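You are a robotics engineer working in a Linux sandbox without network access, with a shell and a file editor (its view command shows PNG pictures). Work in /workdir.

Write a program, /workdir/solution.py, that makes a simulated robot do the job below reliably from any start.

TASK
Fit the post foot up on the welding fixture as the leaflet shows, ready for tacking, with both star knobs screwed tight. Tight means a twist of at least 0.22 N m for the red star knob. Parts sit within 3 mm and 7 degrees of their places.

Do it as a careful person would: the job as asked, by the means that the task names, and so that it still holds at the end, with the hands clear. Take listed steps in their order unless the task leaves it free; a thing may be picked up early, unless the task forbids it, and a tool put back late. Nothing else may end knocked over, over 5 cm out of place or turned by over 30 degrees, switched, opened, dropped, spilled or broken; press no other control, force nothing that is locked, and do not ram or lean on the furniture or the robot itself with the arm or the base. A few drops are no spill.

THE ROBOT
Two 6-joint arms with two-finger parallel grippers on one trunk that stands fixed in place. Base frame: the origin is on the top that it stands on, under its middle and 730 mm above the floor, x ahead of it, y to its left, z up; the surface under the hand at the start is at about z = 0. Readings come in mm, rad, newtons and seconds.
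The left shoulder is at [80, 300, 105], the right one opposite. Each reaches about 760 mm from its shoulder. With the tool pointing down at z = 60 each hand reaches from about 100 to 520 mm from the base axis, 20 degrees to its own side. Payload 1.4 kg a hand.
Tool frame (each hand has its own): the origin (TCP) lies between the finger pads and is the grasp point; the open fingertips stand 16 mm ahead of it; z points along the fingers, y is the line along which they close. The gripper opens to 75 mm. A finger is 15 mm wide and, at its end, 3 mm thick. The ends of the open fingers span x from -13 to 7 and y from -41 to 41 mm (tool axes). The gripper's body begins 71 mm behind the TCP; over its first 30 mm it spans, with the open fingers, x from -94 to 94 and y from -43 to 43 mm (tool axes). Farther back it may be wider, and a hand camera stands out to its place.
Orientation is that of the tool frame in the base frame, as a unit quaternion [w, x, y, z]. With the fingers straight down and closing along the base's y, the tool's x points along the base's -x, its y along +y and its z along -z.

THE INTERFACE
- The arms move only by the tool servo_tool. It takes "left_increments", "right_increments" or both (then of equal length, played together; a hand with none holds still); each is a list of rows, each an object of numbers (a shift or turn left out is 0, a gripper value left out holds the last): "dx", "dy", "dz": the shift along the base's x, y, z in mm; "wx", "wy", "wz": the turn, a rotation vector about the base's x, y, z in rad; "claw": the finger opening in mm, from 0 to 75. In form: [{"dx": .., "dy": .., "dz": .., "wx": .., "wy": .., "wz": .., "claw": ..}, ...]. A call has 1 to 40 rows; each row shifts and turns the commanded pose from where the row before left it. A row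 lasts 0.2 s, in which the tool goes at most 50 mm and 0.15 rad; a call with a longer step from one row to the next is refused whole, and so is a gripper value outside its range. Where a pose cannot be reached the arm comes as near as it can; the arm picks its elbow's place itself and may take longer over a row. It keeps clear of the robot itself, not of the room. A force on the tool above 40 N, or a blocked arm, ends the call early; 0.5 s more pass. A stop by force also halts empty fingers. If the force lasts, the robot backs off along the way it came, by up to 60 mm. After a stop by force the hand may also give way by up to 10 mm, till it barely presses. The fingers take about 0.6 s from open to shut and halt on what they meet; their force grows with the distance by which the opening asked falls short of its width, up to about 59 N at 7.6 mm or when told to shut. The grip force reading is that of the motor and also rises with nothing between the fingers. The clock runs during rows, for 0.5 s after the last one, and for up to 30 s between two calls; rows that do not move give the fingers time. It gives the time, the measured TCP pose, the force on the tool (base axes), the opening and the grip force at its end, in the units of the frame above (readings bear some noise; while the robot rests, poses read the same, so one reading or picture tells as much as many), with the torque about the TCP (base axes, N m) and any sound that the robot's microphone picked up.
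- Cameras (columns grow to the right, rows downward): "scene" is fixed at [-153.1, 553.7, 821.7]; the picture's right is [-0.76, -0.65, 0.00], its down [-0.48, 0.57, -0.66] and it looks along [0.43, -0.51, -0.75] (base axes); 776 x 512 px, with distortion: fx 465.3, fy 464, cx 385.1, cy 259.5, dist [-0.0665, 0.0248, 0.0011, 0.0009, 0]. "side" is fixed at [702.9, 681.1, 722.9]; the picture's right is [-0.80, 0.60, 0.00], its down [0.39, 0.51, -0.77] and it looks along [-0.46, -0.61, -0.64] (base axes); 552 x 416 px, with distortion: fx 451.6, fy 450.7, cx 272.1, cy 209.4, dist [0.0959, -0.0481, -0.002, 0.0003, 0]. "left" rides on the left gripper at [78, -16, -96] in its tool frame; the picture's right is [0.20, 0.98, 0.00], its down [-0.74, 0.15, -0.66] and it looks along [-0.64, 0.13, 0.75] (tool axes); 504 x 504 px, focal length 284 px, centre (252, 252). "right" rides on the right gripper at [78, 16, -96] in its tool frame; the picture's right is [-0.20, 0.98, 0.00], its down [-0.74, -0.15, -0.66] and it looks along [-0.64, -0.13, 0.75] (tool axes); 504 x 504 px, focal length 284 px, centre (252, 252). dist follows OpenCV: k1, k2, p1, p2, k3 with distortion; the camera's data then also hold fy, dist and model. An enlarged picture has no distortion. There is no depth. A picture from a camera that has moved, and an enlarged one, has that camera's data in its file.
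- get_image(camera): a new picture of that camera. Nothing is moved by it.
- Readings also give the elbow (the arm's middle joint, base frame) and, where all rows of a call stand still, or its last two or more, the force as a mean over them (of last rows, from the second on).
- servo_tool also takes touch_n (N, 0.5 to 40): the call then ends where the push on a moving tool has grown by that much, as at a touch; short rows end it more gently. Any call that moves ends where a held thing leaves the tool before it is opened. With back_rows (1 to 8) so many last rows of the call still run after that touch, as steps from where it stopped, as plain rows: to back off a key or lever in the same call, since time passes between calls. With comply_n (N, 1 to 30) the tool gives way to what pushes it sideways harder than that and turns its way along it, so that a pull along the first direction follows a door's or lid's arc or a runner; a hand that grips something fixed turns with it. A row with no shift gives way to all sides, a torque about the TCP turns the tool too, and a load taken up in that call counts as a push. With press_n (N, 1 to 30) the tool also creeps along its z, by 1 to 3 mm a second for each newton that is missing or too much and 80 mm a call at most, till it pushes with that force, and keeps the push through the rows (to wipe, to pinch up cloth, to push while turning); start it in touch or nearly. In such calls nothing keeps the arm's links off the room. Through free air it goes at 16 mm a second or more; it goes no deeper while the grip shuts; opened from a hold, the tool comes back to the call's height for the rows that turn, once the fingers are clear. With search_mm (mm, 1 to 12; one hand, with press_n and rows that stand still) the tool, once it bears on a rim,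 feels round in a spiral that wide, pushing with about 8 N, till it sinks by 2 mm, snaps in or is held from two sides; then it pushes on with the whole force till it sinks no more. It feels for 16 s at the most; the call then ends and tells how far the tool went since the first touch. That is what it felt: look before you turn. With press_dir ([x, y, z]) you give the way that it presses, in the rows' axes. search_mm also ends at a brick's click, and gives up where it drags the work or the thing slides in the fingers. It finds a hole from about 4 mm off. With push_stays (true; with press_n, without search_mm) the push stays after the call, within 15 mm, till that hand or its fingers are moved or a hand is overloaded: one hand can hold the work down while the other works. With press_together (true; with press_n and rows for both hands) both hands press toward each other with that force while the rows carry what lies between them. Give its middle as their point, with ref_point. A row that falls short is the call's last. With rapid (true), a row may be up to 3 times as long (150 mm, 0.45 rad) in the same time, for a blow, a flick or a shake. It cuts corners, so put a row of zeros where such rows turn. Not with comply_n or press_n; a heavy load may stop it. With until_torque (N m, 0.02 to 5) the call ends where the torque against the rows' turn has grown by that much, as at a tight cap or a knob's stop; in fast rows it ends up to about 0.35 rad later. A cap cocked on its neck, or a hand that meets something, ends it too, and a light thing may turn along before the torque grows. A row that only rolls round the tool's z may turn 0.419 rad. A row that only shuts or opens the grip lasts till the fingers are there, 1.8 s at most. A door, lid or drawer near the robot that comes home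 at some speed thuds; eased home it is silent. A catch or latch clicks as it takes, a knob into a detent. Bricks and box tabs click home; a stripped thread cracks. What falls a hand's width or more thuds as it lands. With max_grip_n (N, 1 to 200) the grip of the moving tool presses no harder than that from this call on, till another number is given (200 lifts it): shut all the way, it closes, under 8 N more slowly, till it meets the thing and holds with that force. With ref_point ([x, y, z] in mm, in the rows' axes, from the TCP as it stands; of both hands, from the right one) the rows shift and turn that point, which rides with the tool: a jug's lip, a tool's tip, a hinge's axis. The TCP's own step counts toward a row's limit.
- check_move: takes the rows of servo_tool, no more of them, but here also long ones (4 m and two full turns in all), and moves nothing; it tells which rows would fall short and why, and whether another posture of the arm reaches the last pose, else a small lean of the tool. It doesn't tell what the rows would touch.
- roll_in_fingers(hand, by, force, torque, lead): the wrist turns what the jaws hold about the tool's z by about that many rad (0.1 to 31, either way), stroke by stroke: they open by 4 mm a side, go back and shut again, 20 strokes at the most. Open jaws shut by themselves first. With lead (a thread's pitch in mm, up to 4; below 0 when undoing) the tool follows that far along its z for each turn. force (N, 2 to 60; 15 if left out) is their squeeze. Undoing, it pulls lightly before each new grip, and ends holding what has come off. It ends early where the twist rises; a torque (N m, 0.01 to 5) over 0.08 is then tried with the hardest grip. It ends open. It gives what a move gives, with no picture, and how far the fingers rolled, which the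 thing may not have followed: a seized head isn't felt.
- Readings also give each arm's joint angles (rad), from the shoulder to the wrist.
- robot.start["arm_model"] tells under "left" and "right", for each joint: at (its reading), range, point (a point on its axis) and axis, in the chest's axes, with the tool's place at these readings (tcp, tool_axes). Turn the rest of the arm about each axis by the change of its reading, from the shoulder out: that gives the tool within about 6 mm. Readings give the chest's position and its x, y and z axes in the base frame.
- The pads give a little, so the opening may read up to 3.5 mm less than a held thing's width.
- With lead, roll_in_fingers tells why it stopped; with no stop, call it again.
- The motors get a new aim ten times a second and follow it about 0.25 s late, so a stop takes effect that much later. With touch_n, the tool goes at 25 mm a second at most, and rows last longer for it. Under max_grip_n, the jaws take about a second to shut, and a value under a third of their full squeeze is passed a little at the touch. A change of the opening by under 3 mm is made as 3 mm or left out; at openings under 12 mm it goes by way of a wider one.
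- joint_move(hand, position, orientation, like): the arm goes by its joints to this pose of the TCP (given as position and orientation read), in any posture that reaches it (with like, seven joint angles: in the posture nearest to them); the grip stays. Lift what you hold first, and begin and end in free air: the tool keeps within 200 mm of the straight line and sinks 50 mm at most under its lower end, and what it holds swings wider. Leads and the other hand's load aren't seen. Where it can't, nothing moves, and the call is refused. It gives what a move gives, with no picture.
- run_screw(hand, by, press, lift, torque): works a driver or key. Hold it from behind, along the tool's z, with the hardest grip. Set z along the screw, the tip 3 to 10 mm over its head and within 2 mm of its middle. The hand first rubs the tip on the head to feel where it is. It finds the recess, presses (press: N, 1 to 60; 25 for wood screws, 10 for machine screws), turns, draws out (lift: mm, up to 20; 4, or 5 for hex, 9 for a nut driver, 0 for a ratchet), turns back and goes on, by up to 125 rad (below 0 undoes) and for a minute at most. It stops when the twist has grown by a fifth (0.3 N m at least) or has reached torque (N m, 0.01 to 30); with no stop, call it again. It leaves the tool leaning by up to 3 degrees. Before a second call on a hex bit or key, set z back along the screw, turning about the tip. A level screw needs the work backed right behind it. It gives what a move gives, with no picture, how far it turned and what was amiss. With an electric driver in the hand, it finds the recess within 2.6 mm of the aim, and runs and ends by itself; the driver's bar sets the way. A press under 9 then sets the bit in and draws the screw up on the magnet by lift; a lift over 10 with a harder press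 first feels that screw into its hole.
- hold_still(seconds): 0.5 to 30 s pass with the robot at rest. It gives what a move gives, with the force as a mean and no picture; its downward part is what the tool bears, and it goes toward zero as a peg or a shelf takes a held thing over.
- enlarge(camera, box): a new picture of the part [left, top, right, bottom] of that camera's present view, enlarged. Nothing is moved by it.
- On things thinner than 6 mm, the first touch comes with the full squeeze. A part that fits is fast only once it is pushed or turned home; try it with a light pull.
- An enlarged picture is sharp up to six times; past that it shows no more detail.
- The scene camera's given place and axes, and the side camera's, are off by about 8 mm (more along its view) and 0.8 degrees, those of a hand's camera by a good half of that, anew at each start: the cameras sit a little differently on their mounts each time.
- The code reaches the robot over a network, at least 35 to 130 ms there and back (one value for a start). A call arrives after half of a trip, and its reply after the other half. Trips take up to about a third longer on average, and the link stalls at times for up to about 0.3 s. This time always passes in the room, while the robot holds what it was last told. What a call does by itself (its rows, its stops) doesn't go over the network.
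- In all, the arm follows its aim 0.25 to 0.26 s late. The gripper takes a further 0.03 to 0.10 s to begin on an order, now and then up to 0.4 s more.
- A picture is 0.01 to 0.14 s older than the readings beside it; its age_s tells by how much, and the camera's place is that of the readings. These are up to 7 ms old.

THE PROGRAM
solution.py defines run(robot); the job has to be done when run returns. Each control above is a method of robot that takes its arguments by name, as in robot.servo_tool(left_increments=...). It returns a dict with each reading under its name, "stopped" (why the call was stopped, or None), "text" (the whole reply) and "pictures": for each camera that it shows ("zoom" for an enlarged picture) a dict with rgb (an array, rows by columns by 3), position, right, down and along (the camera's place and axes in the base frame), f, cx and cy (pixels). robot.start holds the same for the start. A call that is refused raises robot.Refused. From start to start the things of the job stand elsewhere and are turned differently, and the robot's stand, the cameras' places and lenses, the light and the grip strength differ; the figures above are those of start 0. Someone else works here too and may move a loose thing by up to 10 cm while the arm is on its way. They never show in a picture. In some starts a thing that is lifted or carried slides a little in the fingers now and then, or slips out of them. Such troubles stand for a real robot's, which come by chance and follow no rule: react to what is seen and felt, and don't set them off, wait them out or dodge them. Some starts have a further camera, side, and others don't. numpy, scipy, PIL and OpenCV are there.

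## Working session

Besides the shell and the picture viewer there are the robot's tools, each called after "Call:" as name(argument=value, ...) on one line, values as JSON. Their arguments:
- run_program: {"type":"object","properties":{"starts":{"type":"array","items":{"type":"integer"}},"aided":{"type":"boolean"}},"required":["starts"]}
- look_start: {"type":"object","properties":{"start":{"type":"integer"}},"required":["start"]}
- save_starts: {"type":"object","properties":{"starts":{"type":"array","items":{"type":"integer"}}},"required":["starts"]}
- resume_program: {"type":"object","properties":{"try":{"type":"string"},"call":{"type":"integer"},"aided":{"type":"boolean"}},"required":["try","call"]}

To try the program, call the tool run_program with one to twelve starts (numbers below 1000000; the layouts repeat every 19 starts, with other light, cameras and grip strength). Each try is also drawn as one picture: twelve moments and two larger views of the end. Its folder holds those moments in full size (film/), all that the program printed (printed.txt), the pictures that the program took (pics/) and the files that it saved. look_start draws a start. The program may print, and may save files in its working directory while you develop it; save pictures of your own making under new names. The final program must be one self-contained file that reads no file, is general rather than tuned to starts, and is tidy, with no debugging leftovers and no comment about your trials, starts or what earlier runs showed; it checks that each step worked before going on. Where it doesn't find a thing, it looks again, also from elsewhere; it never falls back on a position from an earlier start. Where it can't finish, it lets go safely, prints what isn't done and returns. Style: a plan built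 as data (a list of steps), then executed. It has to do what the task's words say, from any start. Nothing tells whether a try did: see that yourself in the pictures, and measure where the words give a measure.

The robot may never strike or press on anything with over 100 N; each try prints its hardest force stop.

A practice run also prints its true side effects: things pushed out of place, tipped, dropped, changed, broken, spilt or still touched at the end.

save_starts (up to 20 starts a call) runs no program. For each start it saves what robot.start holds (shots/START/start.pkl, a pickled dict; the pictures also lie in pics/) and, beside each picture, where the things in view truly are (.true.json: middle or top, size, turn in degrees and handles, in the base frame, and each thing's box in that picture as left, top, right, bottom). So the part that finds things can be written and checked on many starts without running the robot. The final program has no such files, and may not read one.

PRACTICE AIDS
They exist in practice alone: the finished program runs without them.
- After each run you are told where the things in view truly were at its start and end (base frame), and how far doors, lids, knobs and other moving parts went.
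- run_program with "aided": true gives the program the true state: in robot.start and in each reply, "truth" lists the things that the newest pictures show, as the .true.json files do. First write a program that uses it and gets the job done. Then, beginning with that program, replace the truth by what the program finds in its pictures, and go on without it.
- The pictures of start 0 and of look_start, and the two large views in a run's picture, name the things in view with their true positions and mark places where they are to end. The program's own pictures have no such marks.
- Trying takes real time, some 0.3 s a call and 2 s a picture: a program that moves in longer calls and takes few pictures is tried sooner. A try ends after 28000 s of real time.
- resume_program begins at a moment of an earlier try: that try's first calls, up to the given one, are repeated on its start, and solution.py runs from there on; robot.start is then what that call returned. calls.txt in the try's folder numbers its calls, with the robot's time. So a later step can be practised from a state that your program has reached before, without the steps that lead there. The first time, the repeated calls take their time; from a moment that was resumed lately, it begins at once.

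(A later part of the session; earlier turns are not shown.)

```bash
cd /workdir && cat src/d_parts.py
```

```text
# ---------------------------------------------------------------- the parts, the furniture and the hand

UPRIGHT = pose(R=np.array([EY, EZ, EX]).T)
PEG = [(2.6, -12), (4.1, -10.5), (4.1, 0)]
DECK = 24.
GREEN, YELLOW, BLUE, RED = (-.75, -.52), (.3, -1.9), (-.5, .65), (1.15, -.15)  # logs of red and blue over green


def box(x0, x1, y0, y1):
    return np.array([(x0, y0), (x1, y0), (x1, y1), (x0, y1)], float)


def tab(y):
    return [(y - 7, 0), (y - 7, -5.5), (y - 5.5, -7), (y + 5.5, -7), (y + 7, -5.5), (y + 7, 0)]


def plate(outline, pieces, pairs=()):
    """A 5 mm plate standing in the y-z plane; each of the pairs is a piece that it has on both sides."""
    pieces = list(pieces) + [np.array(piece) * [side, 1] for piece in pairs for side in (1, -1)]
    return Shape().prism(np.array(outline, float), -2.5, 2.5, pieces=pieces, frame=UPRIGHT)


def gusset_shape():
    body = [(-14, 0), (14, 0), (14, 32), (4, 32), (-14, 8)]
    return plate(body[:1] + tab(0) + body[1:], [body, tab(0)])


def cheek_shape():
    horn = [(30, 48.3), (28.3, 50), (21.7, 50), (20, 48.3), (20, 25)]
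    middle = [(14, 25), (14, 48.3), (12.3, 50)]
    return plate(mirrored(tab(16) + [(30, 0)] + horn + middle), [box(-30, 30, 0, 25), mirrored(middle)],
                 [tab(16), horn + [(30, 25)]])


def web_shape():
    middle, top = [(10.3, 0), (12, 1.7), (12, 25)], [(7, 50), (7, 57.5), (5.5, 59)]
    leg = [(18, 25), (18, 1.7), (19.7, 0), (23.3, 0), (25, 1.7)]
    return plate(mirrored(middle + leg + [(25, 50)] + top), [box(-25, 25, 25, 50), mirrored(middle), mirrored(top)],
                 [leg + [(25, 25)]])


def sole_shape():
    holes = [hole for s in (1, -1) for hole in (circle(5.6, 0, 60 * s), rectangle(6, 15, 0, 35 * s),
                                                rectangle(6, 15, 15, 16 * s), rectangle(6, 15, -15, 16 * s))]
    return Shape().prism(rectangle(50, 160), 0, 8, holes)


def crown_shape():
    return Shape().prism(rectangle(50, 70), 0, 6, [circle(11.3)] + [rectangle(15.3, 6.2, 0, y) for y in (17, -17)])


def knob_shape():
    star = circle(1, sides=48) * (17 + 1.6 * np.cos((np.arange(48) + .5) * math.pi / 4))[:, None]
    shape = Shape().lathe([(7, 0), (7, 12)]).prism(star, 12, 22.5, pieces=[star[::8] * 1.02, circle(15.5, sides=12)])
    shape.rim(star * .9, 24, 1)
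    shape.rim(circle(4.5), 24, 1, hole=True)
    shape.piece(circle(14, sides=6), 22, 24)
    return shape


def pipe_shape():
    shape = Shape().lathe([(9.2, 0), (10.6, 1.4), (10.6, 83.6), (9.2, 85)])
    shape.rim(circle(7.8), 85, 1, hole=True)
    shape.rim(circle(7.8), 0, -1, hole=True)
    return shape


def fixture_shape():
    shape = Shape(2.).prism(rectangle(156, 336), -16.3, 0)
    for i, j in itertools.product(range(-2, 3), range(-5, 6)):
        if (i, abs(j)) == (0, 3):
            shape.lathe([(4, 0), (4, 41), (3, 43)], 0, 30 * j)
        else:
            shape.rim(circle(4.8, 30 * i, 30 * j, 14), 0, 1, hole=True)
        if (abs(i), abs(j)) in ((0, 2), (0, 4), (1, 1)):
            shape.rim(circle(8.74, 30 * i, 30 * j), 0, 1, hole=True)
    return shape.finish()


def furniture_shape():
    """The wooden holders that are screwed to the table round the fixture, in the fixture's frame."""
    holders = [(-60, 40, 230, 440, 20), (98, 112, 190, 350, 13), (-55, 45, -445, -225, 18)]
    lath, shape = (100, 130, -435, -175, 14), Shape(2.)
    for *sides, height in holders:
        shape.prism(box(*sides), -DECK, height - DECK)
    shape.piece(box(*lath[:4]), -DECK, lath[4] - DECK)
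    for x, y in itertools.product((-36, 16), (265, 320)):
        shape.rim(circle(5.2, x, y, 14), 20 - DECK, 1, hole=True)
    for x0, x1, y0, y1, _ in holders + [lath, (0, 0, -168, 168, 0)]:
        for y in (y0 - 11, y1 + 11):
            shape.prism(rectangle(23.5, 22, (x0 + x1) / 2, y), -DECK, 3 - DECK)
            shape.piece(circle(4.5, (x0 + x1) / 2, y, 6), -DECK, 6 - DECK)
    return shape.finish()


def walls_shape():
    """The room's walls along the far side and the right end of the table, in the fixture's frame."""
    shape = Shape()
    shape.piece(box(-400, 900, -1100, -625), -DECK, 900)
    shape.piece(box(460, 900, -1100, 1100), -DECK, 900)
    return shape.finish()


def mast_shape():
    shape = Shape().lathe([(51, 0), (51, 40)])
    for x0, x1, half, height in ((-34, 34, 34, 58), (-30, 30, 30, 118), (-55, 18, 22, 200), (-140, -15, 22, 450)):
        shape.piece(box(x0, x1, -half, half), 0, height)
    return shape.finish()


class Kind:
    """A sort of part: its shape and colour, into how many like turns it divides about its z, which of its
    directions can point up when it lies free, and its grips as (closing axis, width, points between the pads)."""

    def __init__(self, name, shape, colour, turns, ups, grips):
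        self.name, self.shape, self.colour, self.grips = name, shape.finish(), colour, grips
        self.round, self.symmetries = turns == 24, yaws(turns)
        self.skin = np.r_[shape.corners, shape.edges(np.array([900., 0, 0]))[::4, :3], shape.samples[::6, :3]]
        cloud = np.random.default_rng(0).uniform(shape.low, shape.high, (400, 3))
        self.core = cloud[shape.distance(cloud) < -1.5][:60]
        rests = [pose(R=align(unit(up), EZ)) for up in ups]
        self.rests = [shift(z=-apply(T, shape.corners)[:, 2].min()) @ T for T in rests]


BAR = Kind("rest bar", Shape().prism(rectangle(78, 16), 0, 15).lathe(PEG, 30).lathe(PEG, -30), None, 2, [EZ, EY, -EZ],
           [(EY, 16, [(x, 0, 8) for x in (-18, 0, 18)]), (EZ, 15, [(x, 0, 7.5) for x in (-10, 0, 10)])])
POST = Kind("heel post", Shape().lathe(PEG).lathe([(10, 0), (10, 23)]).lathe([(3.1, 23), (3.1, 27.3), (1.4, 29)]),
            GREEN, 24, [EZ, EX, (-.57, 0, -.82)], [(EY, 20, [(0, 0, z) for z in (5, 11, 17)])])
PIN = Kind("locating pin", Shape().lathe(PEG).lathe([(10, 0), (10, 15)]).lathe([(5.1, 15), (5.1, 27), (2.5, 35)]),
           YELLOW, 24, [EZ, EX, (-.94, 0, -.35)], [(EY, 20, [(0, 0, z) for z in (4, 9)])])
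SOLE = Kind("sole plate", sole_shape(), None, 2, [EZ], [(EX, 50, [(0, y, 4) for y in (-8, 0, 8)])])
STRAP = Kind("clamp strap", Shape().prism(box(-11, 11, -22, 38), 0, 12, [circle(4.8), circle(4, 0, 30)]), BLUE, 1,
             [EZ, EX], [(EX, 22, [(0, y, 6) for y in (-8, 8, 22)]), (EZ, 12, [(0, y, 6) for y in (-12, 15)])])
KNOB = Kind("star knob", knob_shape(), RED, 6, [EZ, -EZ, EY], [(EY, 33, [(0, 0, 17)])])
GUSSET = Kind("gusset plate", gusset_shape(), None, 1, [EX, -EX],
              [(EX, 5, [(0, 8, 22), (0, 5, 14), (0, -3, 10)]), (EY, 28, [(0, 0, 5)])])
CHEEK = Kind("cheek plate", cheek_shape(), None, 2, [EX],
             [(EX, 5, [(0, 0, 38), (0, 0, 28), (0, 20, 14), (0, -20, 14)]), (EY, 60, [(0, 0, 12), (0, 0, 24)])])
WEB = Kind("web plate", web_shape(), None, 2, [EX],
           [(EX, 5, [(0, y, 41) for y in (-12, 0, 12)]), (EY, 50, [(0, 0, 12), (0, 0, 26)])])
CROWN = Kind("crown plate", crown_shape(), None, 2, [EZ], [(EX, 50, [(0, y, 3) for y in (-10, 0, 10)])])
PIPE = Kind("socket pipe", pipe_shape(), None, 24, [EZ, EX], [(EY, 21.2, [(0, 0, z) for z in (22, 42, 66, 74)])])
FIXTURE, FURNITURE = fixture_shape(), furniture_shape()

FINGER = [(13.1, 6, -6.4, -.1, 2.8), (-13.5, 6, -29.7, .75, 7.5), (-40, 6.2, -53.7, 2.55, 18.5), (-57, 10, -69, 2.5, 22)]
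MOUNTS = {hand: pose((78.4, -16.2 * s, -96.2), orthonormal(np.array(
    [[.203 * s, .979, 0], [-.7383, .1528 * s, -.657], [-.6432, .1335 * s, .754]]).T)) for hand, s in SIDE.items()}


@functools.lru_cache(None)
def fingers_shape(opening, spacing=2., sections=4):
    """Both fingers, from their sections (z, front x, back x, inner face, outer face)."""
    shape = Shape(spacing)
    for side in (1, -1):
        shape.loft([[(x, side * (opening / 2 + y), z) for x, y in ((front, inner), (front, outer), (back, outer), (back, inner))]
                    for z, front, back, inner, outer in FINGER[:sections]])
    return shape.finish()


@functools.lru_cache(None)
def body_shape(opening):
    """The hand behind its fingers."""
    shape, half = Shape(16.), opening / 2
    for x0, x1, y0, y1, z0, z1 in ((-98, 12, half, half + 22, -71, -57), (-98, 12, -half - 22, -half, -71, -57),
                                   (-94, 4, -46, 46, -90, -66), (-96, -14, -32, 32, -195, -90)):
        shape.prism(box(x0, x1, y0, y1), z0, z1)
    return shape.finish()


def leaflet_shape(width=420., length=297., lean=27.):
    """The leaflet's stand, with its origin in the middle of the board's foot."""
    board = turn(EY, lean - 90)
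    strips = [box(s, s + length / 24, -width / 2, width / 2) for s in np.arange(24) * length / 24]
    shape = Shape(5.).prism(box(0, length, -width / 2, width / 2), -2, 0, pieces=strips, frame=board)
    shape.piece(box(length * math.sin(lean * DEG), 185, -width / 2, width / 2), 0, 150)
    return shape.finish()


LEAFLET = leaflet_shape()
```

```bash
cd /workdir && cat src/e_vision.py src/f_world.py
```

```text
# ---------------------------------------------------------------- pictures and model fitting

def sample(image, uv):
    """The image's values at pixel places of any shape."""
    flat = uv.reshape(-1, 2).astype(np.float32)
    count = len(flat)
    grid = np.zeros((count // 1024 + 1, 1024, 2), np.float32)
    grid.reshape(-1, 2)[:count] = flat
    values = cv2.remap(image, grid, None, cv2.INTER_LINEAR, borderMode=cv2.BORDER_CONSTANT, borderValue=0)
    return values.reshape(-1, *image.shape[2:])[:count].reshape(uv.shape[:-1] + image.shape[2:])


class View:
    """One picture with its lens, the camera's pose T, and the things in the way as (shape, pose, margin)."""

    def __init__(self, picture):
        self.rgb, self.f = np.ascontiguousarray(picture["rgb"], np.uint8), float(picture["f"])
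        self.centre = np.array([picture["cx"], picture["cy"]], float) - .5
        if "dist" in picture:
            lens = np.array([[self.f, 0, self.centre[0]], [0, picture.get("fy", self.f), self.centre[1]], [0, 0, 1]])
            even = np.array([[self.f, 0, self.centre[0]], [0, self.f, self.centre[1]], [0, 0, 1]])
            self.rgb = cv2.undistort(self.rgb, lens, np.array(picture["dist"], float), None, even)
        axes = np.array([picture["right"], picture["down"], picture["along"]], float).T
        self.told = pose(picture["position"], orthonormal(axes))
        self.T, self.size, self.blockers, self.cache = self.told, np.array(self.rgb.shape[1::-1]), [], {}

    @property
    def eye(self):
        return self.T[:3, 3]

    def pixels(self, points):
        local = self.T[:3, :3].T @ (points.reshape(-1, 3) - self.eye).T
        uv = local[:2] * (self.f / np.maximum(local[2], 1e-3)) + self.centre[:, None]
        return uv.T.reshape(points.shape[:-1] + (2,))

    def rays(self, uv):
        flat = (np.asarray(uv, float) - self.centre) / self.f
        return unit(np.concatenate([flat, np.ones_like(flat[..., :1])], -1) @ self.T[:3, :3].T)

    def on_level(self, uv, z):
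        rays = self.rays(uv)
        return self.eye + rays * (z - self.eye[2]) / np.minimum(rays[..., 2:], -1e-3)

    def scale(self, point):
        """Pixels to the millimetre at this point."""
        return self.f / max((point - self.eye) @ self.T[:3, 2], 1.)

    def covers(self, points, border=3):
        uv = self.pixels(points)
        return ((uv > border) & (uv < self.size - 1 - border)).all(-1)

    def sees(self, points, blockers=None):
        seen = self.covers(points)
        blockers = self.blockers if blockers is None else blockers
        if seen.any() and blockers:
            ray = points[seen].mean(0) - self.eye
            size = np.linalg.norm(points[seen] - self.eye - ray, axis=1).max()
            middles = np.array([T[:3, :3] @ shape.middle + T[:3, 3] for shape, T, _ in blockers]) - self.eye
            t = np.clip(middles @ ray / (ray @ ray), 0, 1)
            clear = np.linalg.norm(middles - t[:, None] * ray, axis=1) - 1.3 * size * t - 3
            for (shape, T, margin), clearance in zip(blockers, clear):
                if clearance < shape.radius + margin and seen.any():
                    back = inv(T)
                    seen[seen] = ~shape.hides(apply(back, points[seen]), apply(back, self.eye), margin)
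        return seen

    def slopes(self):
        """Gradients of brightness and two colour differences, in units of the least that counts as an edge."""
        if "slopes" not in self.cache:
            tone = cv2.LUT(self.rgb, (255 * ((np.arange(256) + 6) / 261) ** .7).astype(np.float32))
            mix = np.array([[.33, .34, .33], [.45, -.45, 0], [.25, .25, -.5]], np.float32)
            tone = cv2.GaussianBlur(cv2.transform(tone, mix), (0, 0), .9)
            gx, gy = cv2.Sobel(tone, -1, 1, 0, scale=.125), cv2.Sobel(tone, -1, 0, 1, scale=.125)
            floor = max(.9, 3.2 * float(np.percentile(np.linalg.norm(gx[::3, ::3], axis=2), 40)))
            self.cache["slopes"] = gx / floor, gy / floor
        return self.cache["slopes"]

    def coloured(self, colour):
        """Which pixels have this colour."""
        if colour not in self.cache:
            logs = np.log(cv2.blur(self.rgb, (3, 3)).astype(np.float32) + 4)
            tint = logs[..., ::2] - logs[..., 1:2]
            tint -= np.median(tint[::5, ::5], axis=(0, 1)).clip(-.2, .2)
            along = tint @ unit(colour).astype(np.float32)
            self.cache[colour] = (along > .42 * norm(colour)) & (along > .92 * np.linalg.norm(tint, axis=2))
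        return self.cache[colour]

    def hidden(self, blockers):
        """Which pixels look at the table through one of the blockers."""
        grid = np.dstack(np.meshgrid(*(np.linspace(4, size - 5, 100) for size in self.size))).reshape(-1, 2)
        coarse = ~self.sees(self.on_level(grid, 0.), blockers).reshape(100, 100)
        return cv2.dilate(cv2.resize(coarse.astype(np.uint8), tuple(self.size.tolist())), np.ones((5, 5))) > 0

    def grain(self, blur):
        """Each pixel's edge direction as a doubled angle, about 1 long on a clear edge, smeared by blur."""
        key = ("grain", round(2 * math.log2(max(blur, .7))))
        if key not in self.cache:
            gx, gy = self.slopes()
            xx, yy, xy = dot(gx, gx), dot(gy, gy), dot(gx, gy)
            energy = xx + yy
            around = cv2.GaussianBlur(energy, (0, 0), 2)
            field = np.dstack([xx - yy, 2 * xy]) / (.5 * energy + .7 * around + 1.2)[..., None]
            sigma = 2 ** (key[1] / 2)
            self.cache[key] = cv2.GaussianBlur(field, (0, 0), sigma) * math.hypot(1, sigma / 1.6)
        return self.cache[key]

    def peaks(self, uv, normals, reach):
        """Edges across each normal within reach pixels: their offsets, and weights from 0 to 1."""
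        steps = np.arange(-math.ceil(reach) - 1, math.ceil(reach) + 1.5)
        places = uv[:, None] + normals[:, None] * steps[:, None]
        gx, gy = (sample(g, places) for g in self.slopes())
        nx, ny = normals[:, 0, None, None], normals[:, 1, None, None]
        across, along = np.linalg.norm(gx * nx + gy * ny, axis=2), np.linalg.norm(gx * ny - gy * nx, axis=2)
        before, here, after = across[:, :-2], across[:, 1:-1], across[:, 2:]
        strength = np.maximum(here - 1.3 * along[:, 1:-1], 0) * (here >= before) * (here > after)
        offsets = steps[1:-1] + np.clip(.5 * (before - after) / np.minimum(before - 2 * here + after, -1e-6), -.5, .5)
        return offsets, strength ** 2 / (strength ** 2 + 1.) * (strength > .35)


class Outline:
    """The edges of a group of shapes that one view shows, in the frame of the pose T that carries the group."""

    def __init__(self, view, group, T, most=700):
        self.view, rows = view, []
        for shape, place in group:
            whole = T @ place
            edges = shape.edges(apply(inv(whole), view.eye))
            edges = edges[view.covers(apply(whole, edges[:, :3]))]
            R = place[:3, :3].T
            rows.append(np.c_[apply(place, edges[:, :3]), edges[:, 3:6] @ R, edges[:, 6:9] @ R, edges[:, 9]])
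        rows = np.concatenate(rows)
        stride = len(rows) // (2 * most) + 1
        rows = rows[::stride]
        own = [(shape, T @ place, 0.) for shape, place in group]
        rows = rows[view.sees(apply(T, rows[:, :3] + .35 * rows[:, 6:9]), own + view.blockers)]
        self.points, self.steps, self.outward, self.outer = rows[:, :3], rows[:, 3:6], rows[:, 6:9], rows[:, 9] > 0
        self.stride = stride

    def project(self, T):
        """Pixel places, normals and lengths of the edge points."""
        uv = self.view.pixels(apply(T, self.points))
        along = (self.view.pixels(apply(T, self.points + .1 * self.steps)) - uv) * 10
        length = np.linalg.norm(along, axis=1) + 1e-9
        return uv, np.c_[along[:, 1], -along[:, 0]] / length[:, None], np.minimum(length * self.stride, 15)

    def jacobian(self, T, normals):
        """How far each point moves along its normal for a nudge of T."""
        view, points = self.view, apply(T, self.points)
        local = (points - view.eye) @ view.T[:3, :3]
        push = np.c_[normals, -dot(normals, local[:, :2]) / local[:, 2]] * view.f / local[:, 2:] @ view.T[:3, :3].T
        return np.c_[push, cross(points - T[:3, 3], push)]

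    def scores(self, T, nudges, blur):
        """How well the edges lie on the picture's for each of many nudges of T."""
        if not len(self.points):
            return np.zeros(len(nudges))
        uv, normals, length = self.project(T)
        pick = slice(None, None, len(uv) // 160 + 1)
        arms = self.points[pick] @ T[:3, :3].T
        spins = (nudges[:, 3:] @ SPIN.reshape(3, 9)).reshape(-1, 3, 3)
        moved = arms @ (np.eye(3) - spins + spins @ spins / 2) + (T[:3, 3] + nudges[:, None, :3])
        field = sample(self.view.grain(blur), self.view.pixels(moved))
        nx, ny = normals[pick].T
        agreement = np.clip(field[..., 0] * (nx * nx - ny * ny) + field[..., 1] * 2 * nx * ny, -.3, 1)
        weight = length[pick] * np.where(self.outer[pick], 1, .7)
        return agreement @ weight / weight.sum()


class Fit:
    """A fitted pose T, the share of its edges found, their length in pixels, and the information on the pose."""

    def __init__(self, T, share=0., length=0., information=np.zeros((6, 6))):
        self.T, self.share, self.length, self.information, self.merit = T, share, length, information, share


def spread(shift_mm, turn_degrees, R=np.eye(3)):
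    """The covariance of a nudge, from its deviations along and about the axes R."""
    deviations = np.r_[np.ones(3) * shift_mm, np.ones(3) * turn_degrees * DEG]
    axes = np.kron(np.eye(2), R)
    return axes @ np.diag(deviations ** 2) @ axes.T


def refine(views, group, T, expected, covariance, reaches=(5, 3)):
    """Pull the pose T of a group of shapes onto the views' edges, held toward the expected pose."""
    prior, fit = np.linalg.inv(covariance), Fit(T)
    for round_, reach in enumerate(reaches):
        last = round_ == len(reaches) - 1
        found = []
        for view in views:
            outline = Outline(view, group, T)
            if len(outline.points):
                uv, normals, length = outline.project(T)
                found.append((outline.jacobian(T, normals), length, *view.peaks(uv, normals, reach),
                              np.where(outline.outer, 1, .6)))
        if not found:
            return Fit(T)
        J, length, offsets, weights, worth = (np.concatenate(x) for x in zip(*found))
        d, pull = np.zeros(6), gap(T, expected)
        for width in np.geomspace(reach / 2, .7 if last else reach / 4, 6):
            miss = offsets - (J @ d)[:, None]
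            likely = weights * np.exp(-.5 * (miss / width) ** 2)
            weight = likely.sum(1) / (likely.sum(1) + .25) * length / 30 / max(.45, width / 2) ** 2
            mean = (likely * miss).sum(1) / (likely.sum(1) + 1e-9)
            information = J.T @ (J * weight[:, None])
            d = d + np.linalg.solve(information + prior, J.T @ (weight * mean) + prior @ (pull - d))
        T = nudge(T, d)
        hit = (weights * np.exp(-.5 * ((offsets - (J @ d)[:, None]) / 1.2) ** 2)).max(1)
        fit = Fit(T, float(hit @ (length * worth) / (length @ worth)), float(hit @ length), information)
    return fit


def surprise(T, expected, covariance):
    """The squared number of deviations by which T is off the expected pose."""
    d = gap(expected, T)
    return float(d @ np.linalg.solve(covariance, d))


NOISE = np.clip(np.random.default_rng(1).normal(size=(1500, 6)), -2.5, 2.5)


def locate(views, group, expected, covariance, tries=3):
    """Search round the expected pose as far as the covariance allows, then refine; the best fit."""
    outlines = [o for o in (Outline(view, group, expected) for view in views) if len(o.points) > 5]
    if not outlines:
        return Fit(expected)
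    root = np.linalg.cholesky(covariance)
    motion = np.concatenate([o.jacobian(expected, o.project(expected)[1]) for o in outlines]) @ root
    _, sizes, modes = np.linalg.svd(motion / math.sqrt(len(motion)), full_matrices=False)
    seeds = [np.zeros(6)]
    if sizes[0] > 1.2:
        blur = max(1., np.prod(np.maximum(sizes[:3], 1)) ** (1 / 3) / 3.2)
        cloud = NOISE * 1.15 * np.where(sizes > .6 * blur, 1, 0)
        score = sum(o.scores(expected, cloud @ modes @ root.T, blur) for o in outlines) / len(outlines)
        score = score - .004 * dot(cloud, cloud)
        seeds = []
        for _ in range(tries):
            best = cloud[np.argmax(score)]
            score = np.where(np.linalg.norm((cloud - best) * sizes, axis=1) < 1.6 * blur, -9, score)
            width = blur
            while width > 1.5:
                near = best + NOISE[:300] * np.minimum(width / np.maximum(sizes, 1e-6), .7) * .8
                width /= 2
                rating = sum(o.scores(expected, near @ modes @ root.T, width) for o in outlines) / len(outlines)
                best = near[np.argmax(rating - .004 * dot(near, near))]
            seeds.append(best @ modes @ root.T)
    fits = [refine(views, group, nudge(expected, seed), expected, covariance) for seed in seeds]
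    return max(fits, key=lambda fit: fit.share - .004 * surprise(fit.T, expected, covariance))


# ---------------------------------------------------------------- what is known of the table

class Trouble(Exception):
    """Something did not go as meant; the step has to be looked at and tried anew."""


class Thing:
    """A part or a piece of furniture at the pose T."""

    def __init__(self, shape, T, kind=None, name=None):
        self.shape, self.T, self.kind, self.name = shape, T, kind, name or kind.name
        self.holder, self.step = None, None

    @property
    def middle(self):
        return apply(self.T, self.shape.middle)


class Relief:
    """A height map of things, grown by each of the margins, to test many points at once."""

    CORNER, CELL, SIZE, MARGINS = np.array([-150., -825.]), 1.5, (620, 1130), (1.5, 4.5, 9.)

    def __init__(self, things):
        heights = np.full(self.SIZE, -99, np.float32)
        slabs = [apply(thing.T, piece) for thing in things for piece in thing.shape.pieces]
        for slab in sorted(slabs, key=lambda corners: corners[:, 2].max()):
            outline = cv2.convexHull(((slab[:, :2] - self.CORNER) / self.CELL * 16).astype(np.int32)[:, ::-1].copy())
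            cv2.fillConvexPoly(heights, outline, float(slab[:, 2].max()), shift=4)
        self.bare, self.maps = np.maximum(heights, 0), []
        for margin in self.MARGINS:
            disc = cv2.getStructuringElement(cv2.MORPH_ELLIPSE, (2 * round(margin / self.CELL) + 1,) * 2)
            self.maps.append(cv2.dilate(self.bare, disc) + margin * .6)
        self.wide = cv2.dilate(cv2.dilate(self.maps[-1], np.ones((35, 35))), cv2.getStructuringElement(cv2.MORPH_CROSS, (3, 3)), iterations=11)

    def cells(self, points):
        cells = np.clip((points[..., :2] - self.CORNER) / self.CELL + .5, 0, np.array(self.SIZE) - 1).astype(np.int32)
        return cells[..., 0] * self.SIZE[1] + cells[..., 1]

    def room(self, points):
        """For each point, how many of the margins it keeps."""
        index = self.cells(points)
        return sum((points[..., 2] > heights.ravel()[index]).astype(np.int8) for heights in self.maps)

    def height(self, points):
        return self.maps[-1].ravel()[self.cells(points)]

    def ground(self, points):
        return self.bare.ravel()[self.cells(points)]

    def clears_link(self, points):
        """Whether an arm's link can have its middle at these points."""
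        return points[..., 2] > self.wide.ravel()[self.cells(points)] + 35


class World:
    def __init__(self):
        self.things, self.cell, self.kept = [], [], (None, None)
        self.unseen = 85.
        self.add(mast_shape(), SAME, name="mast")
        for hand in SIDE:
            self.add(Shape().prism(rectangle(76, 204), 0, 8).finish(), pose(shoulder(hand)), name="arm's foot")

    def add(self, shape, T, kind=None, name=None):
        self.things.append(Thing(shape, T, kind, name))
        return self.things[-1]

    @property
    def fixture(self):
        return self.cell[0].T

    def set_fixture(self, T):
        """The furniture and the walls keep their places round the fixture."""
        self.cell = self.cell or [self.add(shape, T, name=name) for shape, name in (
            (FIXTURE, "fixture"), (FURNITURE, "furniture"), (walls_shape(), "walls"))]
        for thing in self.cell:
            thing.T = T

    def standing(self, without=None):
        return [thing for thing in self.things if thing.holder is None and thing is not without]

    def relief(self, without=None):
        things = self.standing(without)
        key = b"".join(thing.T.tobytes() for thing in things)
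        if self.kept[0] != key:
            self.kept = key, Relief(things)
        return self.kept[1]

    def blockers(self, without=(), margin=0.):
        return [(thing.shape, thing.T, margin) for thing in self.things if thing not in without]

    def unveil(self, views, *things):
        """Let everything but these things stand in the way of the views."""
        for view in views:
            view.blockers = view.hands + self.blockers(things)
        return views
```

```bash
cd /workdir && cat src/g_arm.py src/h_survey.py
```

```text
# ---------------------------------------------------------------- the arms

FRICTION = np.array([3.7, 17, -15, 10, 12, 10]) / 1000
ROW_KEYS = ("dx", "dy", "dz", "wx", "wy", "wz")
ERROR_SPREAD = np.r_[[6.] * 3, [1.5 * DEG] * 3, [2 * DEG] * 3, [3 * DEG, 5 * DEG], [4.] * 3, [.4 * DEG] * 3]


@functools.lru_cache(None)
def hand_points(hand, opening):
    """Points all over the hand, and how many margins each has to keep."""
    fingers = fingers_shape(opening, 5.)
    tips = fingers.corners[fingers.corners[:, 2] > 0]
    camera = apply(MOUNTS[hand], list(itertools.product((-13, 13), (-13, 13), (-24, 1))))
    points = np.r_[tips, fingers.samples[:, :3], body_shape(opening).samples[:, :3], camera]
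    points = points[(points[:, 2] > -125) | (points[:, 2] < -190)]
    return points, np.where(points[:, 2] < -25, 2, 1)


class Arm:
    """One arm. Angles are those of the motors; poses are true ones, by the errors that calibration has found."""

    def __init__(self, robot, hand, world):
        self.robot, self.hand, self.world, self.other = robot, hand, world, None
        self.load, self.grasp = None, None
        self.set_errors(np.zeros(len(ERROR_SPREAD)))
        self.note(robot.start)
        self.command = self.reading
        self.rest = joints(hand, pose(shoulder(hand)) @ turn(EZ, 8 * SIDE[hand]) @ shift(190, 0, 190) @ turn(EY, -20) @ DOWN)

    def set_errors(self, errors):
        """The errors are a nudge of the arm's foot, offsets of five joints, and a nudge of the camera."""
        foot = pose(shoulder(self.hand))
        self.errors, self.base = errors, nudge(foot, errors[:6]) @ inv(foot)
        self.offsets, self.mount = np.r_[0, errors[6:11]], nudge(MOUNTS[self.hand], errors[11:])

    def note(self, reply):
        self.reading = pose(reply[self.hand + "_position"], from_quaternion(reply[self.hand + "_orientation"]))
        self.q, self.opening = joints(self.hand, self.reading), reply[self.hand + "_gripper_width"]
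        self.force = np.array(reply[self.hand + "_contact_force"])
        if self.load:
            self.load.T = self.tool() @ inv(self.grasp)

    def tool(self, q=None):
        return self.base @ forward(self.hand, (self.q if q is None else q) + self.offsets)

    def solve(self, T):
        return joints(self.hand, inv(self.base) @ T) - self.offsets

    def camera_jacobian(self, q):
        """The camera's pose, and its nudge for each of the errors."""
        T, points, axes = chain(self.hand, q + self.offsets)
        T = self.base @ T
        camera = T @ self.mount
        points = np.r_[[apply(self.base, shoulder(self.hand))] * 3, apply(self.base, points[1:]), [camera[:3, 3]] * 3]
        axes = np.r_[np.eye(3), axes[1:] @ self.base[:3, :3].T, T[:3, :3].T]
        turns = np.c_[cross(axes, camera[:3, 3] - points), axes]
        return camera, np.r_[np.eye(3, 6), turns[:8], np.c_[T[:3, :3].T, np.zeros((3, 3))], turns[8:]].T

    def rods(self, q=None):
        """The foot, upper arm, forearm, wrist and hand."""
        T, p, _ = chain(self.hand, self.q if q is None else q)
        p = apply(self.base, np.concatenate([p[..., :5, :], T[..., None, :3, 3]], -2))
        return [Rod(p[..., i, :], p[..., i + 1, :], radius) for i, radius in enumerate((44, 44, 48, 40, 75))]

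    def blockers(self, margin=2.):
        T, opening = self.tool(), round(self.opening)
        return [(fingers_shape(opening), T, margin), (body_shape(opening), T, margin)] + [
            (rod, SAME, margin) for rod in self.rods()[:3]]

    def room(self, q, opening, relief, extra=None):
        """For each of a stack of postures, the margins that the hand keeps: 0 is too few, 3 is all."""
        points, needed = hand_points(self.hand, round(opening))
        if extra is not None:
            points, needed = np.r_[points, extra], np.r_[needed, np.ones(len(extra), int)]
        placed = apply(self.tool(q).astype(np.float32), points.astype(np.float32))
        kept = relief.room(placed)
        rods = self.rods(q)
        near = np.min([rod.distance(placed[:, ::5]).min(1) for rod in rods[:2] + self.other.rods(self.other.rest)], 0)
        links = np.concatenate([np.linspace(rod.a, rod.b, 5, axis=1)[:, 1:] for rod in rods[1:4]], 1)
        return kept.min(1) * (kept >= needed).all(1) * (near > 6) * relief.clears_link(links).all(1)

    # -------- moving

    def call(self, control, **arguments):
        try:
            reply = getattr(self.robot, control)(**arguments)
        except self.robot.Refused as refusal:
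            raise Trouble(f"{control} was refused: {refusal}")
        self.note(reply)
        self.other.note(reply)
        return reply

    def send(self, path, claw=None, **options):
        """Play a row for each posture of the path; why it was stopped, if it was."""
        rows = []
        for target in forward(self.hand, np.array(path)):
            d = gap(self.command, target)
            count = int(max(norm(d[:3]) / 48, norm(d[3:]) / .145)) + 1
            step = np.r_[(d[:3] / count).round(1), (d[3:] / count).round(3)]
            for _ in range(count):
                rows.append(dict(zip(ROW_KEYS, step.tolist())))
                self.command = nudge(self.command, step)
        if claw is not None:
            rows[0]["claw"] = float(np.clip(claw, 0, 75))
        for first in range(0, len(rows), 40):
            stopped = self.call("servo_tool", **{self.hand + "_increments": rows[first:first + 40]}, **options)["stopped"]
            if stopped:
                self.command = self.reading
                return stopped

    @property
    def aim(self):
        return joints(self.hand, self.command)

    def line(self, start, end, step=12.):
        """Postures along the straight line between two postures, without the first."""
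        A = self.tool(start)
        d = gap(A, self.tool(end))
        count = int(max(norm(d[:3]), norm(d[3:]) * 200) / step) + 1
        path = self.solve(np.array([nudge(A, d * (i + 1) / count) for i in range(count)]))
        return list(np.where(slack(path)[:, None] > 0, path, np.linspace(start, end, count + 1)[1:]))

    def glide(self, q, step=12., claw=None, landing=False):
        """Go straight to a posture. A landing ends in a dying shake that frees the joints from their friction."""
        if not slack(q) > -.02:
            raise Trouble("a pose is out of reach")
        self.follow(self.line(self.aim, q, step), claw, landing)

    def follow(self, path, claw=None, landing=False):
        shake = [path[-1] + FRICTION * size * (-1) ** i for i, size in enumerate(np.linspace(1.6, 0, 14))]
        stopped = self.send(path + shake if landing else path, claw)
        if stopped:
            raise Trouble(f"the {self.hand} arm was stopped: {stopped}")
        if landing:
            self.miss = gap(self.command, self.reading)
            self.command = nudge(self.command, self.miss * (1 if norm(self.miss[:3]) > 1.5 else .5))

    def settle(self, q, within=1.2, step=12., claw=None):
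        for _ in range(4):
            self.glide(q, step, claw, landing=True)
            if norm(self.miss[:3]) < within and norm(self.miss[3:]) < .01 * within:
                return

    def raised(self, q, height):
        """The posture up to that much straight above q; where the reach ends, the shoulder lifts the rest."""
        T = self.tool(q)
        for share in (1, .75, .5, .25, 0):
            above = self.solve(shift(z=height * share) @ T) if share else q.copy()
            if slack(above) > .02 or not share:
                above[1] -= height * (1 - share) / max(norm(T[:2, 3] - shoulder(self.hand)[:2]), 150)
                return above

    def route(self, goal, opening):
        """A path up, across and down that clears all known things."""
        relief, start = self.world.relief(), self.aim
        held = apply(inv(self.grasp), self.load.shape.corners) if self.load else None
        points = hand_points(self.hand, round(opening))[0]
        points = points if held is None else np.r_[points, held]
        for up, down in sorted(itertools.product((0, 25, 50, 85, 130, 190), repeat=2), key=sum):
            a, b = self.raised(start, up), self.raised(goal, down)
            dense = np.linspace(a, b, int(np.abs(b - a).max() / .02) + 2)
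            placed = apply(self.tool(dense), points)
            travelled = np.linalg.norm(placed[:, 0] - placed[0, 0], axis=1)
            to_go = np.linalg.norm(placed[:, 0] - placed[-1, 0], axis=1)
            needed = np.minimum(np.minimum(travelled, to_go) * .4, 16)
            if ((placed[..., 2] - np.maximum(relief.height(placed), self.world.unseen)).min(1) > needed).all() and self.room(dense, opening, relief, held).all():
                break
        else:
            raise Trouble("no clear path")
        pace = .07 if self.load else .11
        count = int(1.4 * max(np.abs(b - a).max(), np.abs(b - a)[3:].sum() / 1.5) / pace) + 2
        across = [a + (b - a) * (1 - math.cos(math.pi * (i + 1) / count)) / 2 for i in range(count)]
        return (self.line(start, a, 20.) + [a] if up else []) + across + ([b] + self.line(b, goal, 15.) if down else [])

    def travel(self, q, claw=None, landing=False):
        self.follow(self.route(q, max(self.opening, claw or 0)), claw, landing)

    def stand_by(self):
        """Draw back out of the other arm's way."""
        if np.abs(self.aim - self.rest).max() > .1:
            self.travel(self.rest)

    # -------- looking

    def look(self, point=None, span=None):
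        """A picture from this hand; given a point, enlarged to show a span of so many millimetres round it."""
        camera = self.tool() @ self.mount
        local = apply(inv(camera), point) if point is not None else None
        half = 252 if local is None else int(np.clip(142 * span / max(local[2], 1), 70, 252))
        if half > 235:
            reply = self.robot.get_image(camera=self.hand)
        else:
            u, v = np.clip(local[:2] / local[2] * 284 + 252, half, 504 - half).astype(int).tolist()
            reply = self.robot.enlarge(camera=self.hand, box=[u - half, v - half, u + half, v + half])
        view = View(next(iter(reply["pictures"].values())))
        view.arm, view.q, view.opening, view.T = self, self.q, self.opening, camera
        view.other_q, view.other_opening = self.other.q, self.other.opening
        view.hands = view.blockers = self.blockers() + self.other.blockers(6.)
        return view


# ---------------------------------------------------------------- calibration and survey

RINGS = np.array([(-30, -30, 0), (30, -30, 0), (30, 30, 0), (-30, 30, 0), (0, -60, 0), (0, 60, 0)], float)
LANDMARKS = [(FIXTURE, SAME), (FURNITURE, SAME)]
CAMERA_NOISE = spread(.45, .14)


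def lever(offset):
    """Turns a nudge of one pose into the same motion as a nudge of a pose that far from it."""
    A = np.eye(6)
    A[:3, 3:] = np.cross(np.eye(3), offset).T
    return A


def resect(view, points, uv, start, covariance):
    """The pose near start that brings the points to those pixels, and its covariance."""
    T, prior = start, np.linalg.inv(covariance)
    for _ in range(4):
        here = view.pixels(apply(T, points)).ravel()
        J = np.array([view.pixels(apply(nudge(T, d), points)).ravel() - here for d in np.eye(6) * 1e-4]).T * 1e4
        H = J.T @ J + prior
        T = nudge(T, np.linalg.solve(H, J.T @ (uv.ravel() - here) + prior @ gap(T, start)))
    return T, np.linalg.inv(H)


def find_rings(view):
    """The fixture as fitted from its white and yellow rings on, if the picture shows them."""
    x, y = np.meshgrid(np.arange(60, 620, 1.5), np.arange(-520, 520, 1.5), indexing="ij")
    grey = cv2.cvtColor(view.rgb, cv2.COLOR_RGB2GRAY).astype(np.float32)
    flat = np.sqrt(sample(grey, view.pixels(np.dstack([x, y, np.full(x.shape, DECK)]))))
    on, off = (np.sort([np.roll(flat, tuple((offset / 1.5).round().astype(int)), (0, 1))
                        for offset in circle(radius, sides=10)], 0) for radius in (6.8, 13))
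    ringed = on[1] - np.maximum(flat, off[-2])
    peaks = np.argwhere((ringed > .5) & (ringed == cv2.dilate(ringed, np.ones((11, 11)))))
    peaks = tuple(peaks[np.argsort(-ringed[tuple(peaks.T)])[:16]].T)
    model, spots, found = RINGS @ [1, 1j, 0], x[peaks] + 1j * y[peaks], []
    for (a, b), (i, j) in itertools.product(itertools.combinations(spots, 2), itertools.permutations(range(4), 2)):
        factor = (b - a) / (model[j] - model[i])
        if abs(abs(factor) - 1) < .22 and factor.real > .5:
            centre = a - factor * model[i]
            misses = np.abs(centre + factor * model[:, None] - spots)
            near = misses.min(1) < 8
            if near.sum() >= 5:
                found.append((np.minimum(misses.min(1), 8).sum(), centre, factor, near, spots[misses.argmin(1)[near]]))
    if not found:
        return Fit(SAME)
    _, centre, factor, near, spots = min(found, key=lambda entry: entry[0])
    uv = view.pixels(np.c_[spots.real, spots.imag, np.full(len(spots), DECK)])
    T = shift(centre.real, centre.imag, DECK) @ turn(EZ, np.angle(factor, deg=True))
    T, covariance = resect(view, RINGS[near], uv, T, spread([40, 40, 25], 3.5))
    rough = locate([view], LANDMARKS[:1], T, 2 * covariance + spread(.7, .2), tries=5)
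    return refine([view], LANDMARKS, rough.T, rough.T, 2 * covariance, (4, 3))


class Calibration:
    """Finds both arms' errors and the fixture's place from pictures of the fixture and of the fingers."""

    def __init__(self, arms, world):
        self.arms, self.world, self.first = arms, world, world.fixture
        self.sightings, self.mounts, self.count = [], {}, len(ERROR_SPREAD)
        self.prior = np.diag(1 / np.r_[ERROR_SPREAD, ERROR_SPREAD, 40, 40, .2] ** 2)
        self.x, self.covariance = np.zeros(len(self.prior)), np.linalg.inv(self.prior)

    def jacobian(self, arm, q):
        """The camera's pose, and its nudge against the fixture for each unknown."""
        camera, own = arm.camera_jacobian(q)
        J, first = np.zeros((6, len(self.x))), self.arms.index(arm) * self.count
        J[:, first:first + self.count] = own
        J[:, -3:] = -lever(camera[:3, 3] - self.world.fixture[:3, 3])[:, [0, 1, 5]]
        return camera, J

    def doubt(self, arm, q):
        J = self.jacobian(arm, q)[1]
        return J @ self.covariance @ J.T + CAMERA_NOISE

    def add(self, view):
        """Learn from this picture, if it shows the fixture or its furniture well."""
        F = self.world.fixture
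        A = lever(F[:3, 3] - view.eye)
        doubt = A @ self.doubt(view.arm, view.q) @ A.T
        fit = find_rings(view) if np.trace(doubt[:2, :2]) > 20 else Fit(F)
        if fit.share < .6 and np.trace(doubt[:2, :2]) < 200:
            fit = locate([view], LANDMARKS, F, 2 * doubt)
        if fit.share < .6 or fit.length < 450:
            return False
        information = A.T @ fit.information @ A
        self.sightings.append((view.arm, view.q, inv(fit.T) @ view.T,
                               np.linalg.solve(np.eye(6) + information @ CAMERA_NOISE, information)))
        self.solve()
        return True

    def solve(self):
        for _ in range(3):
            H, g = self.prior.copy(), -self.prior @ self.x
            for arm, q, camera, information in self.sightings:
                modelled, J = self.jacobian(arm, q)
                miss = gap(modelled, self.world.fixture @ camera)
                weight = 1 if len(self.sightings) < 12 else min(1, 25 / (miss @ information @ miss + 1e-9)) ** .5
                H, g = H + weight * J.T @ information @ J, g + weight * J.T @ information @ miss
            for arm, (mount, information) in self.mounts.items():
                part = slice(self.arms.index(arm) * self.count + 11, (self.arms.index(arm) + 1) * self.count)
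                H[part, part] += information
                g[part] += information @ gap(arm.mount, mount)
            self.covariance = np.linalg.inv(H)
            self.x = self.x + self.covariance @ g
            self.world.set_fixture(nudge(self.first, np.r_[self.x[-3:-1], 0, 0, 0, self.x[-1]]))
            for i, arm in enumerate(self.arms):
                arm.set_errors(self.x[i * self.count:(i + 1) * self.count])


def lookouts():
    """High postures from which a hand's camera looks down on the table."""
    planar = []
    for radius, tilt in itertools.product((150, 220, 300, 370), (0, 14)):
        column = joints("left", np.array([shift(60 + radius, 300, z) @ turn(EY, -tilt) @ DOWN for z in range(180, 110, -5)]))
        planar += list(column[slack(column) > .1][:1, 1:4])
    wrists = [(0, 0)] + [(side * s, roll * s) for s in (1, -1) for side, roll in ((0, 45), (0, 90), (-25, 80), (-45, 90), (20, 80))]
    return np.array([[yaw * DEG, *bends, side * DEG, roll * DEG] for bends in planar for yaw in range(-105, 106, 15)
                     for side, roll in wrists])


def in_sight(cameras, points, farthest=420):
    """For each camera pose and point, whether the point shows above the fingers, large and not too slantwise."""
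    offsets = (points - cameras[:, None, :3, 3]).astype(np.float32)
    local, distance = offsets @ cameras[:, :3, :3].astype(np.float32), np.linalg.norm(offsets, axis=-1)
    across, down = local[..., 0] / local[..., 2], local[..., 1] / local[..., 2]
    inside = (local[..., 2] > 0) & (np.abs(across) < .8) & (down > -.8) & (down < -.08)
    return inside & (distance < farthest) & (-offsets[..., 2] > .55 * distance)


class Survey:
    """Chooses and takes the pictures that calibrate the arms and show the table."""

    def __init__(self, arms, world):
        self.arms, self.world, self.views, self.calibration = arms, world, [], None
        self.lookouts = lookouts()

    def free_lookouts(self, arm, floor=105):
        """The lookouts at which the hand is clear of all known things and above any loose part."""
        q = self.lookouts
        points = apply(arm.tool(q), hand_points(arm.hand, 75)[0][::3])
        clear = (points[..., 2] > np.maximum(self.world.relief().height(points) + 30, floor)).all(1)
        clear &= (points[..., 1] * SIDE[arm.hand] > -120).all(1)
        return q[clear][arm.room(q[clear], 75, self.world.relief()) == 3]

    def take(self, arm, q):
        arm.other.stand_by()
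        arm.travel(q, claw=75, landing=True)
        self.views.append(arm.look())
        return self.views[-1]

    def find_fixture(self):
        for (yaw, radius), arm in itertools.product(((-42, 190), (-15, 190), (-60, 215), (-35, 250)), self.arms):
            T = pose(shoulder(arm.hand)) @ turn(EZ, yaw * SIDE[arm.hand]) @ shift(radius, 0, 150) @ DOWN
            view = self.take(arm, arm.solve(T))
            fit = find_rings(view)
            if fit.share > .6:
                self.world.set_fixture(shift(*fit.T[:2, 3], DECK) @ turn(EZ, rotvec(fit.T[:3, :3])[2] / DEG))
                self.calibration = Calibration(self.arms, self.world)
                self.calibration.add(view)
                return
        raise Trouble("the fixture was not found")

    def calibrate(self, arm, count=7):
        """Look at the rings first, then at the landmarks from the postures that teach the most."""
        calibration, F, q = self.calibration, self.world.fixture, self.free_lookouts(arm)
        cameras = arm.tool(q) @ arm.mount
        marks = apply(F, np.r_[FIXTURE.samples[::25, :3], FURNITURE.samples[::25, :3]])
        shown = in_sight(cameras, marks).mean(1)
        slant = unit(cameras[:, :3, 3] - F[:3, 3])[:, 2]
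        ringed = in_sight(cameras, apply(F, 1.7 * RINGS), 600).mean(1) + slant
        fresh = np.ones(len(q), bool)
        for _ in range(2 * count):
            learned = sum(sighting[0] is arm for sighting in calibration.sightings)
            if learned == count:
                return
            merit = np.where(fresh, ringed if learned < 3 else shown, -1)
            choices = np.argsort(-merit)[:(1, 15, 15, 120)[min(learned, 3)]]
            best = max(choices, key=lambda i: np.linalg.slogdet(calibration.doubt(arm, q[i]))[1])
            fresh &= np.abs(q - q[best]).max(1) > .3
            calibration.add(self.take(arm, q[best]))
        raise Trouble(f"the {arm.hand} arm could not be calibrated")

    def cover(self, points, times=2, known=()):
        """New pictures, so that with the known ones each point of the table is seen that many times."""
        choices = [(arm, q) for arm in self.arms for q in self.free_lookouts(arm)]
        cameras = np.array([arm.tool(q) @ arm.mount for arm, q in choices])
        shown = in_sight(cameras, points)
        needed = times - sum(in_sight(view.T[None], points)[0].astype(int) for view in known) + np.zeros(len(points), int)
        chosen = []
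        while True:
            gains = shown @ np.maximum(needed, 0).astype(np.float32)
            best = int(np.argmax(gains))
            if gains[best] < max(1, len(points) / 70):
                break
            chosen.append(choices[best])
            needed = needed - shown[best]
            shown[np.linalg.norm(cameras[:, :3, 3] - cameras[best, :3, 3], axis=1) < 60] = False
        chosen.sort(key=lambda choice: (choice[0].hand, choice[1][0] * SIDE[choice[0].hand]))
        return [self.take(arm, q) for arm, q in chosen]

    def update(self):
        """Give all pictures the camera poses that the calibration now has."""
        for view in self.views:
            view.T = view.arm.tool(view.q) @ view.arm.mount
```

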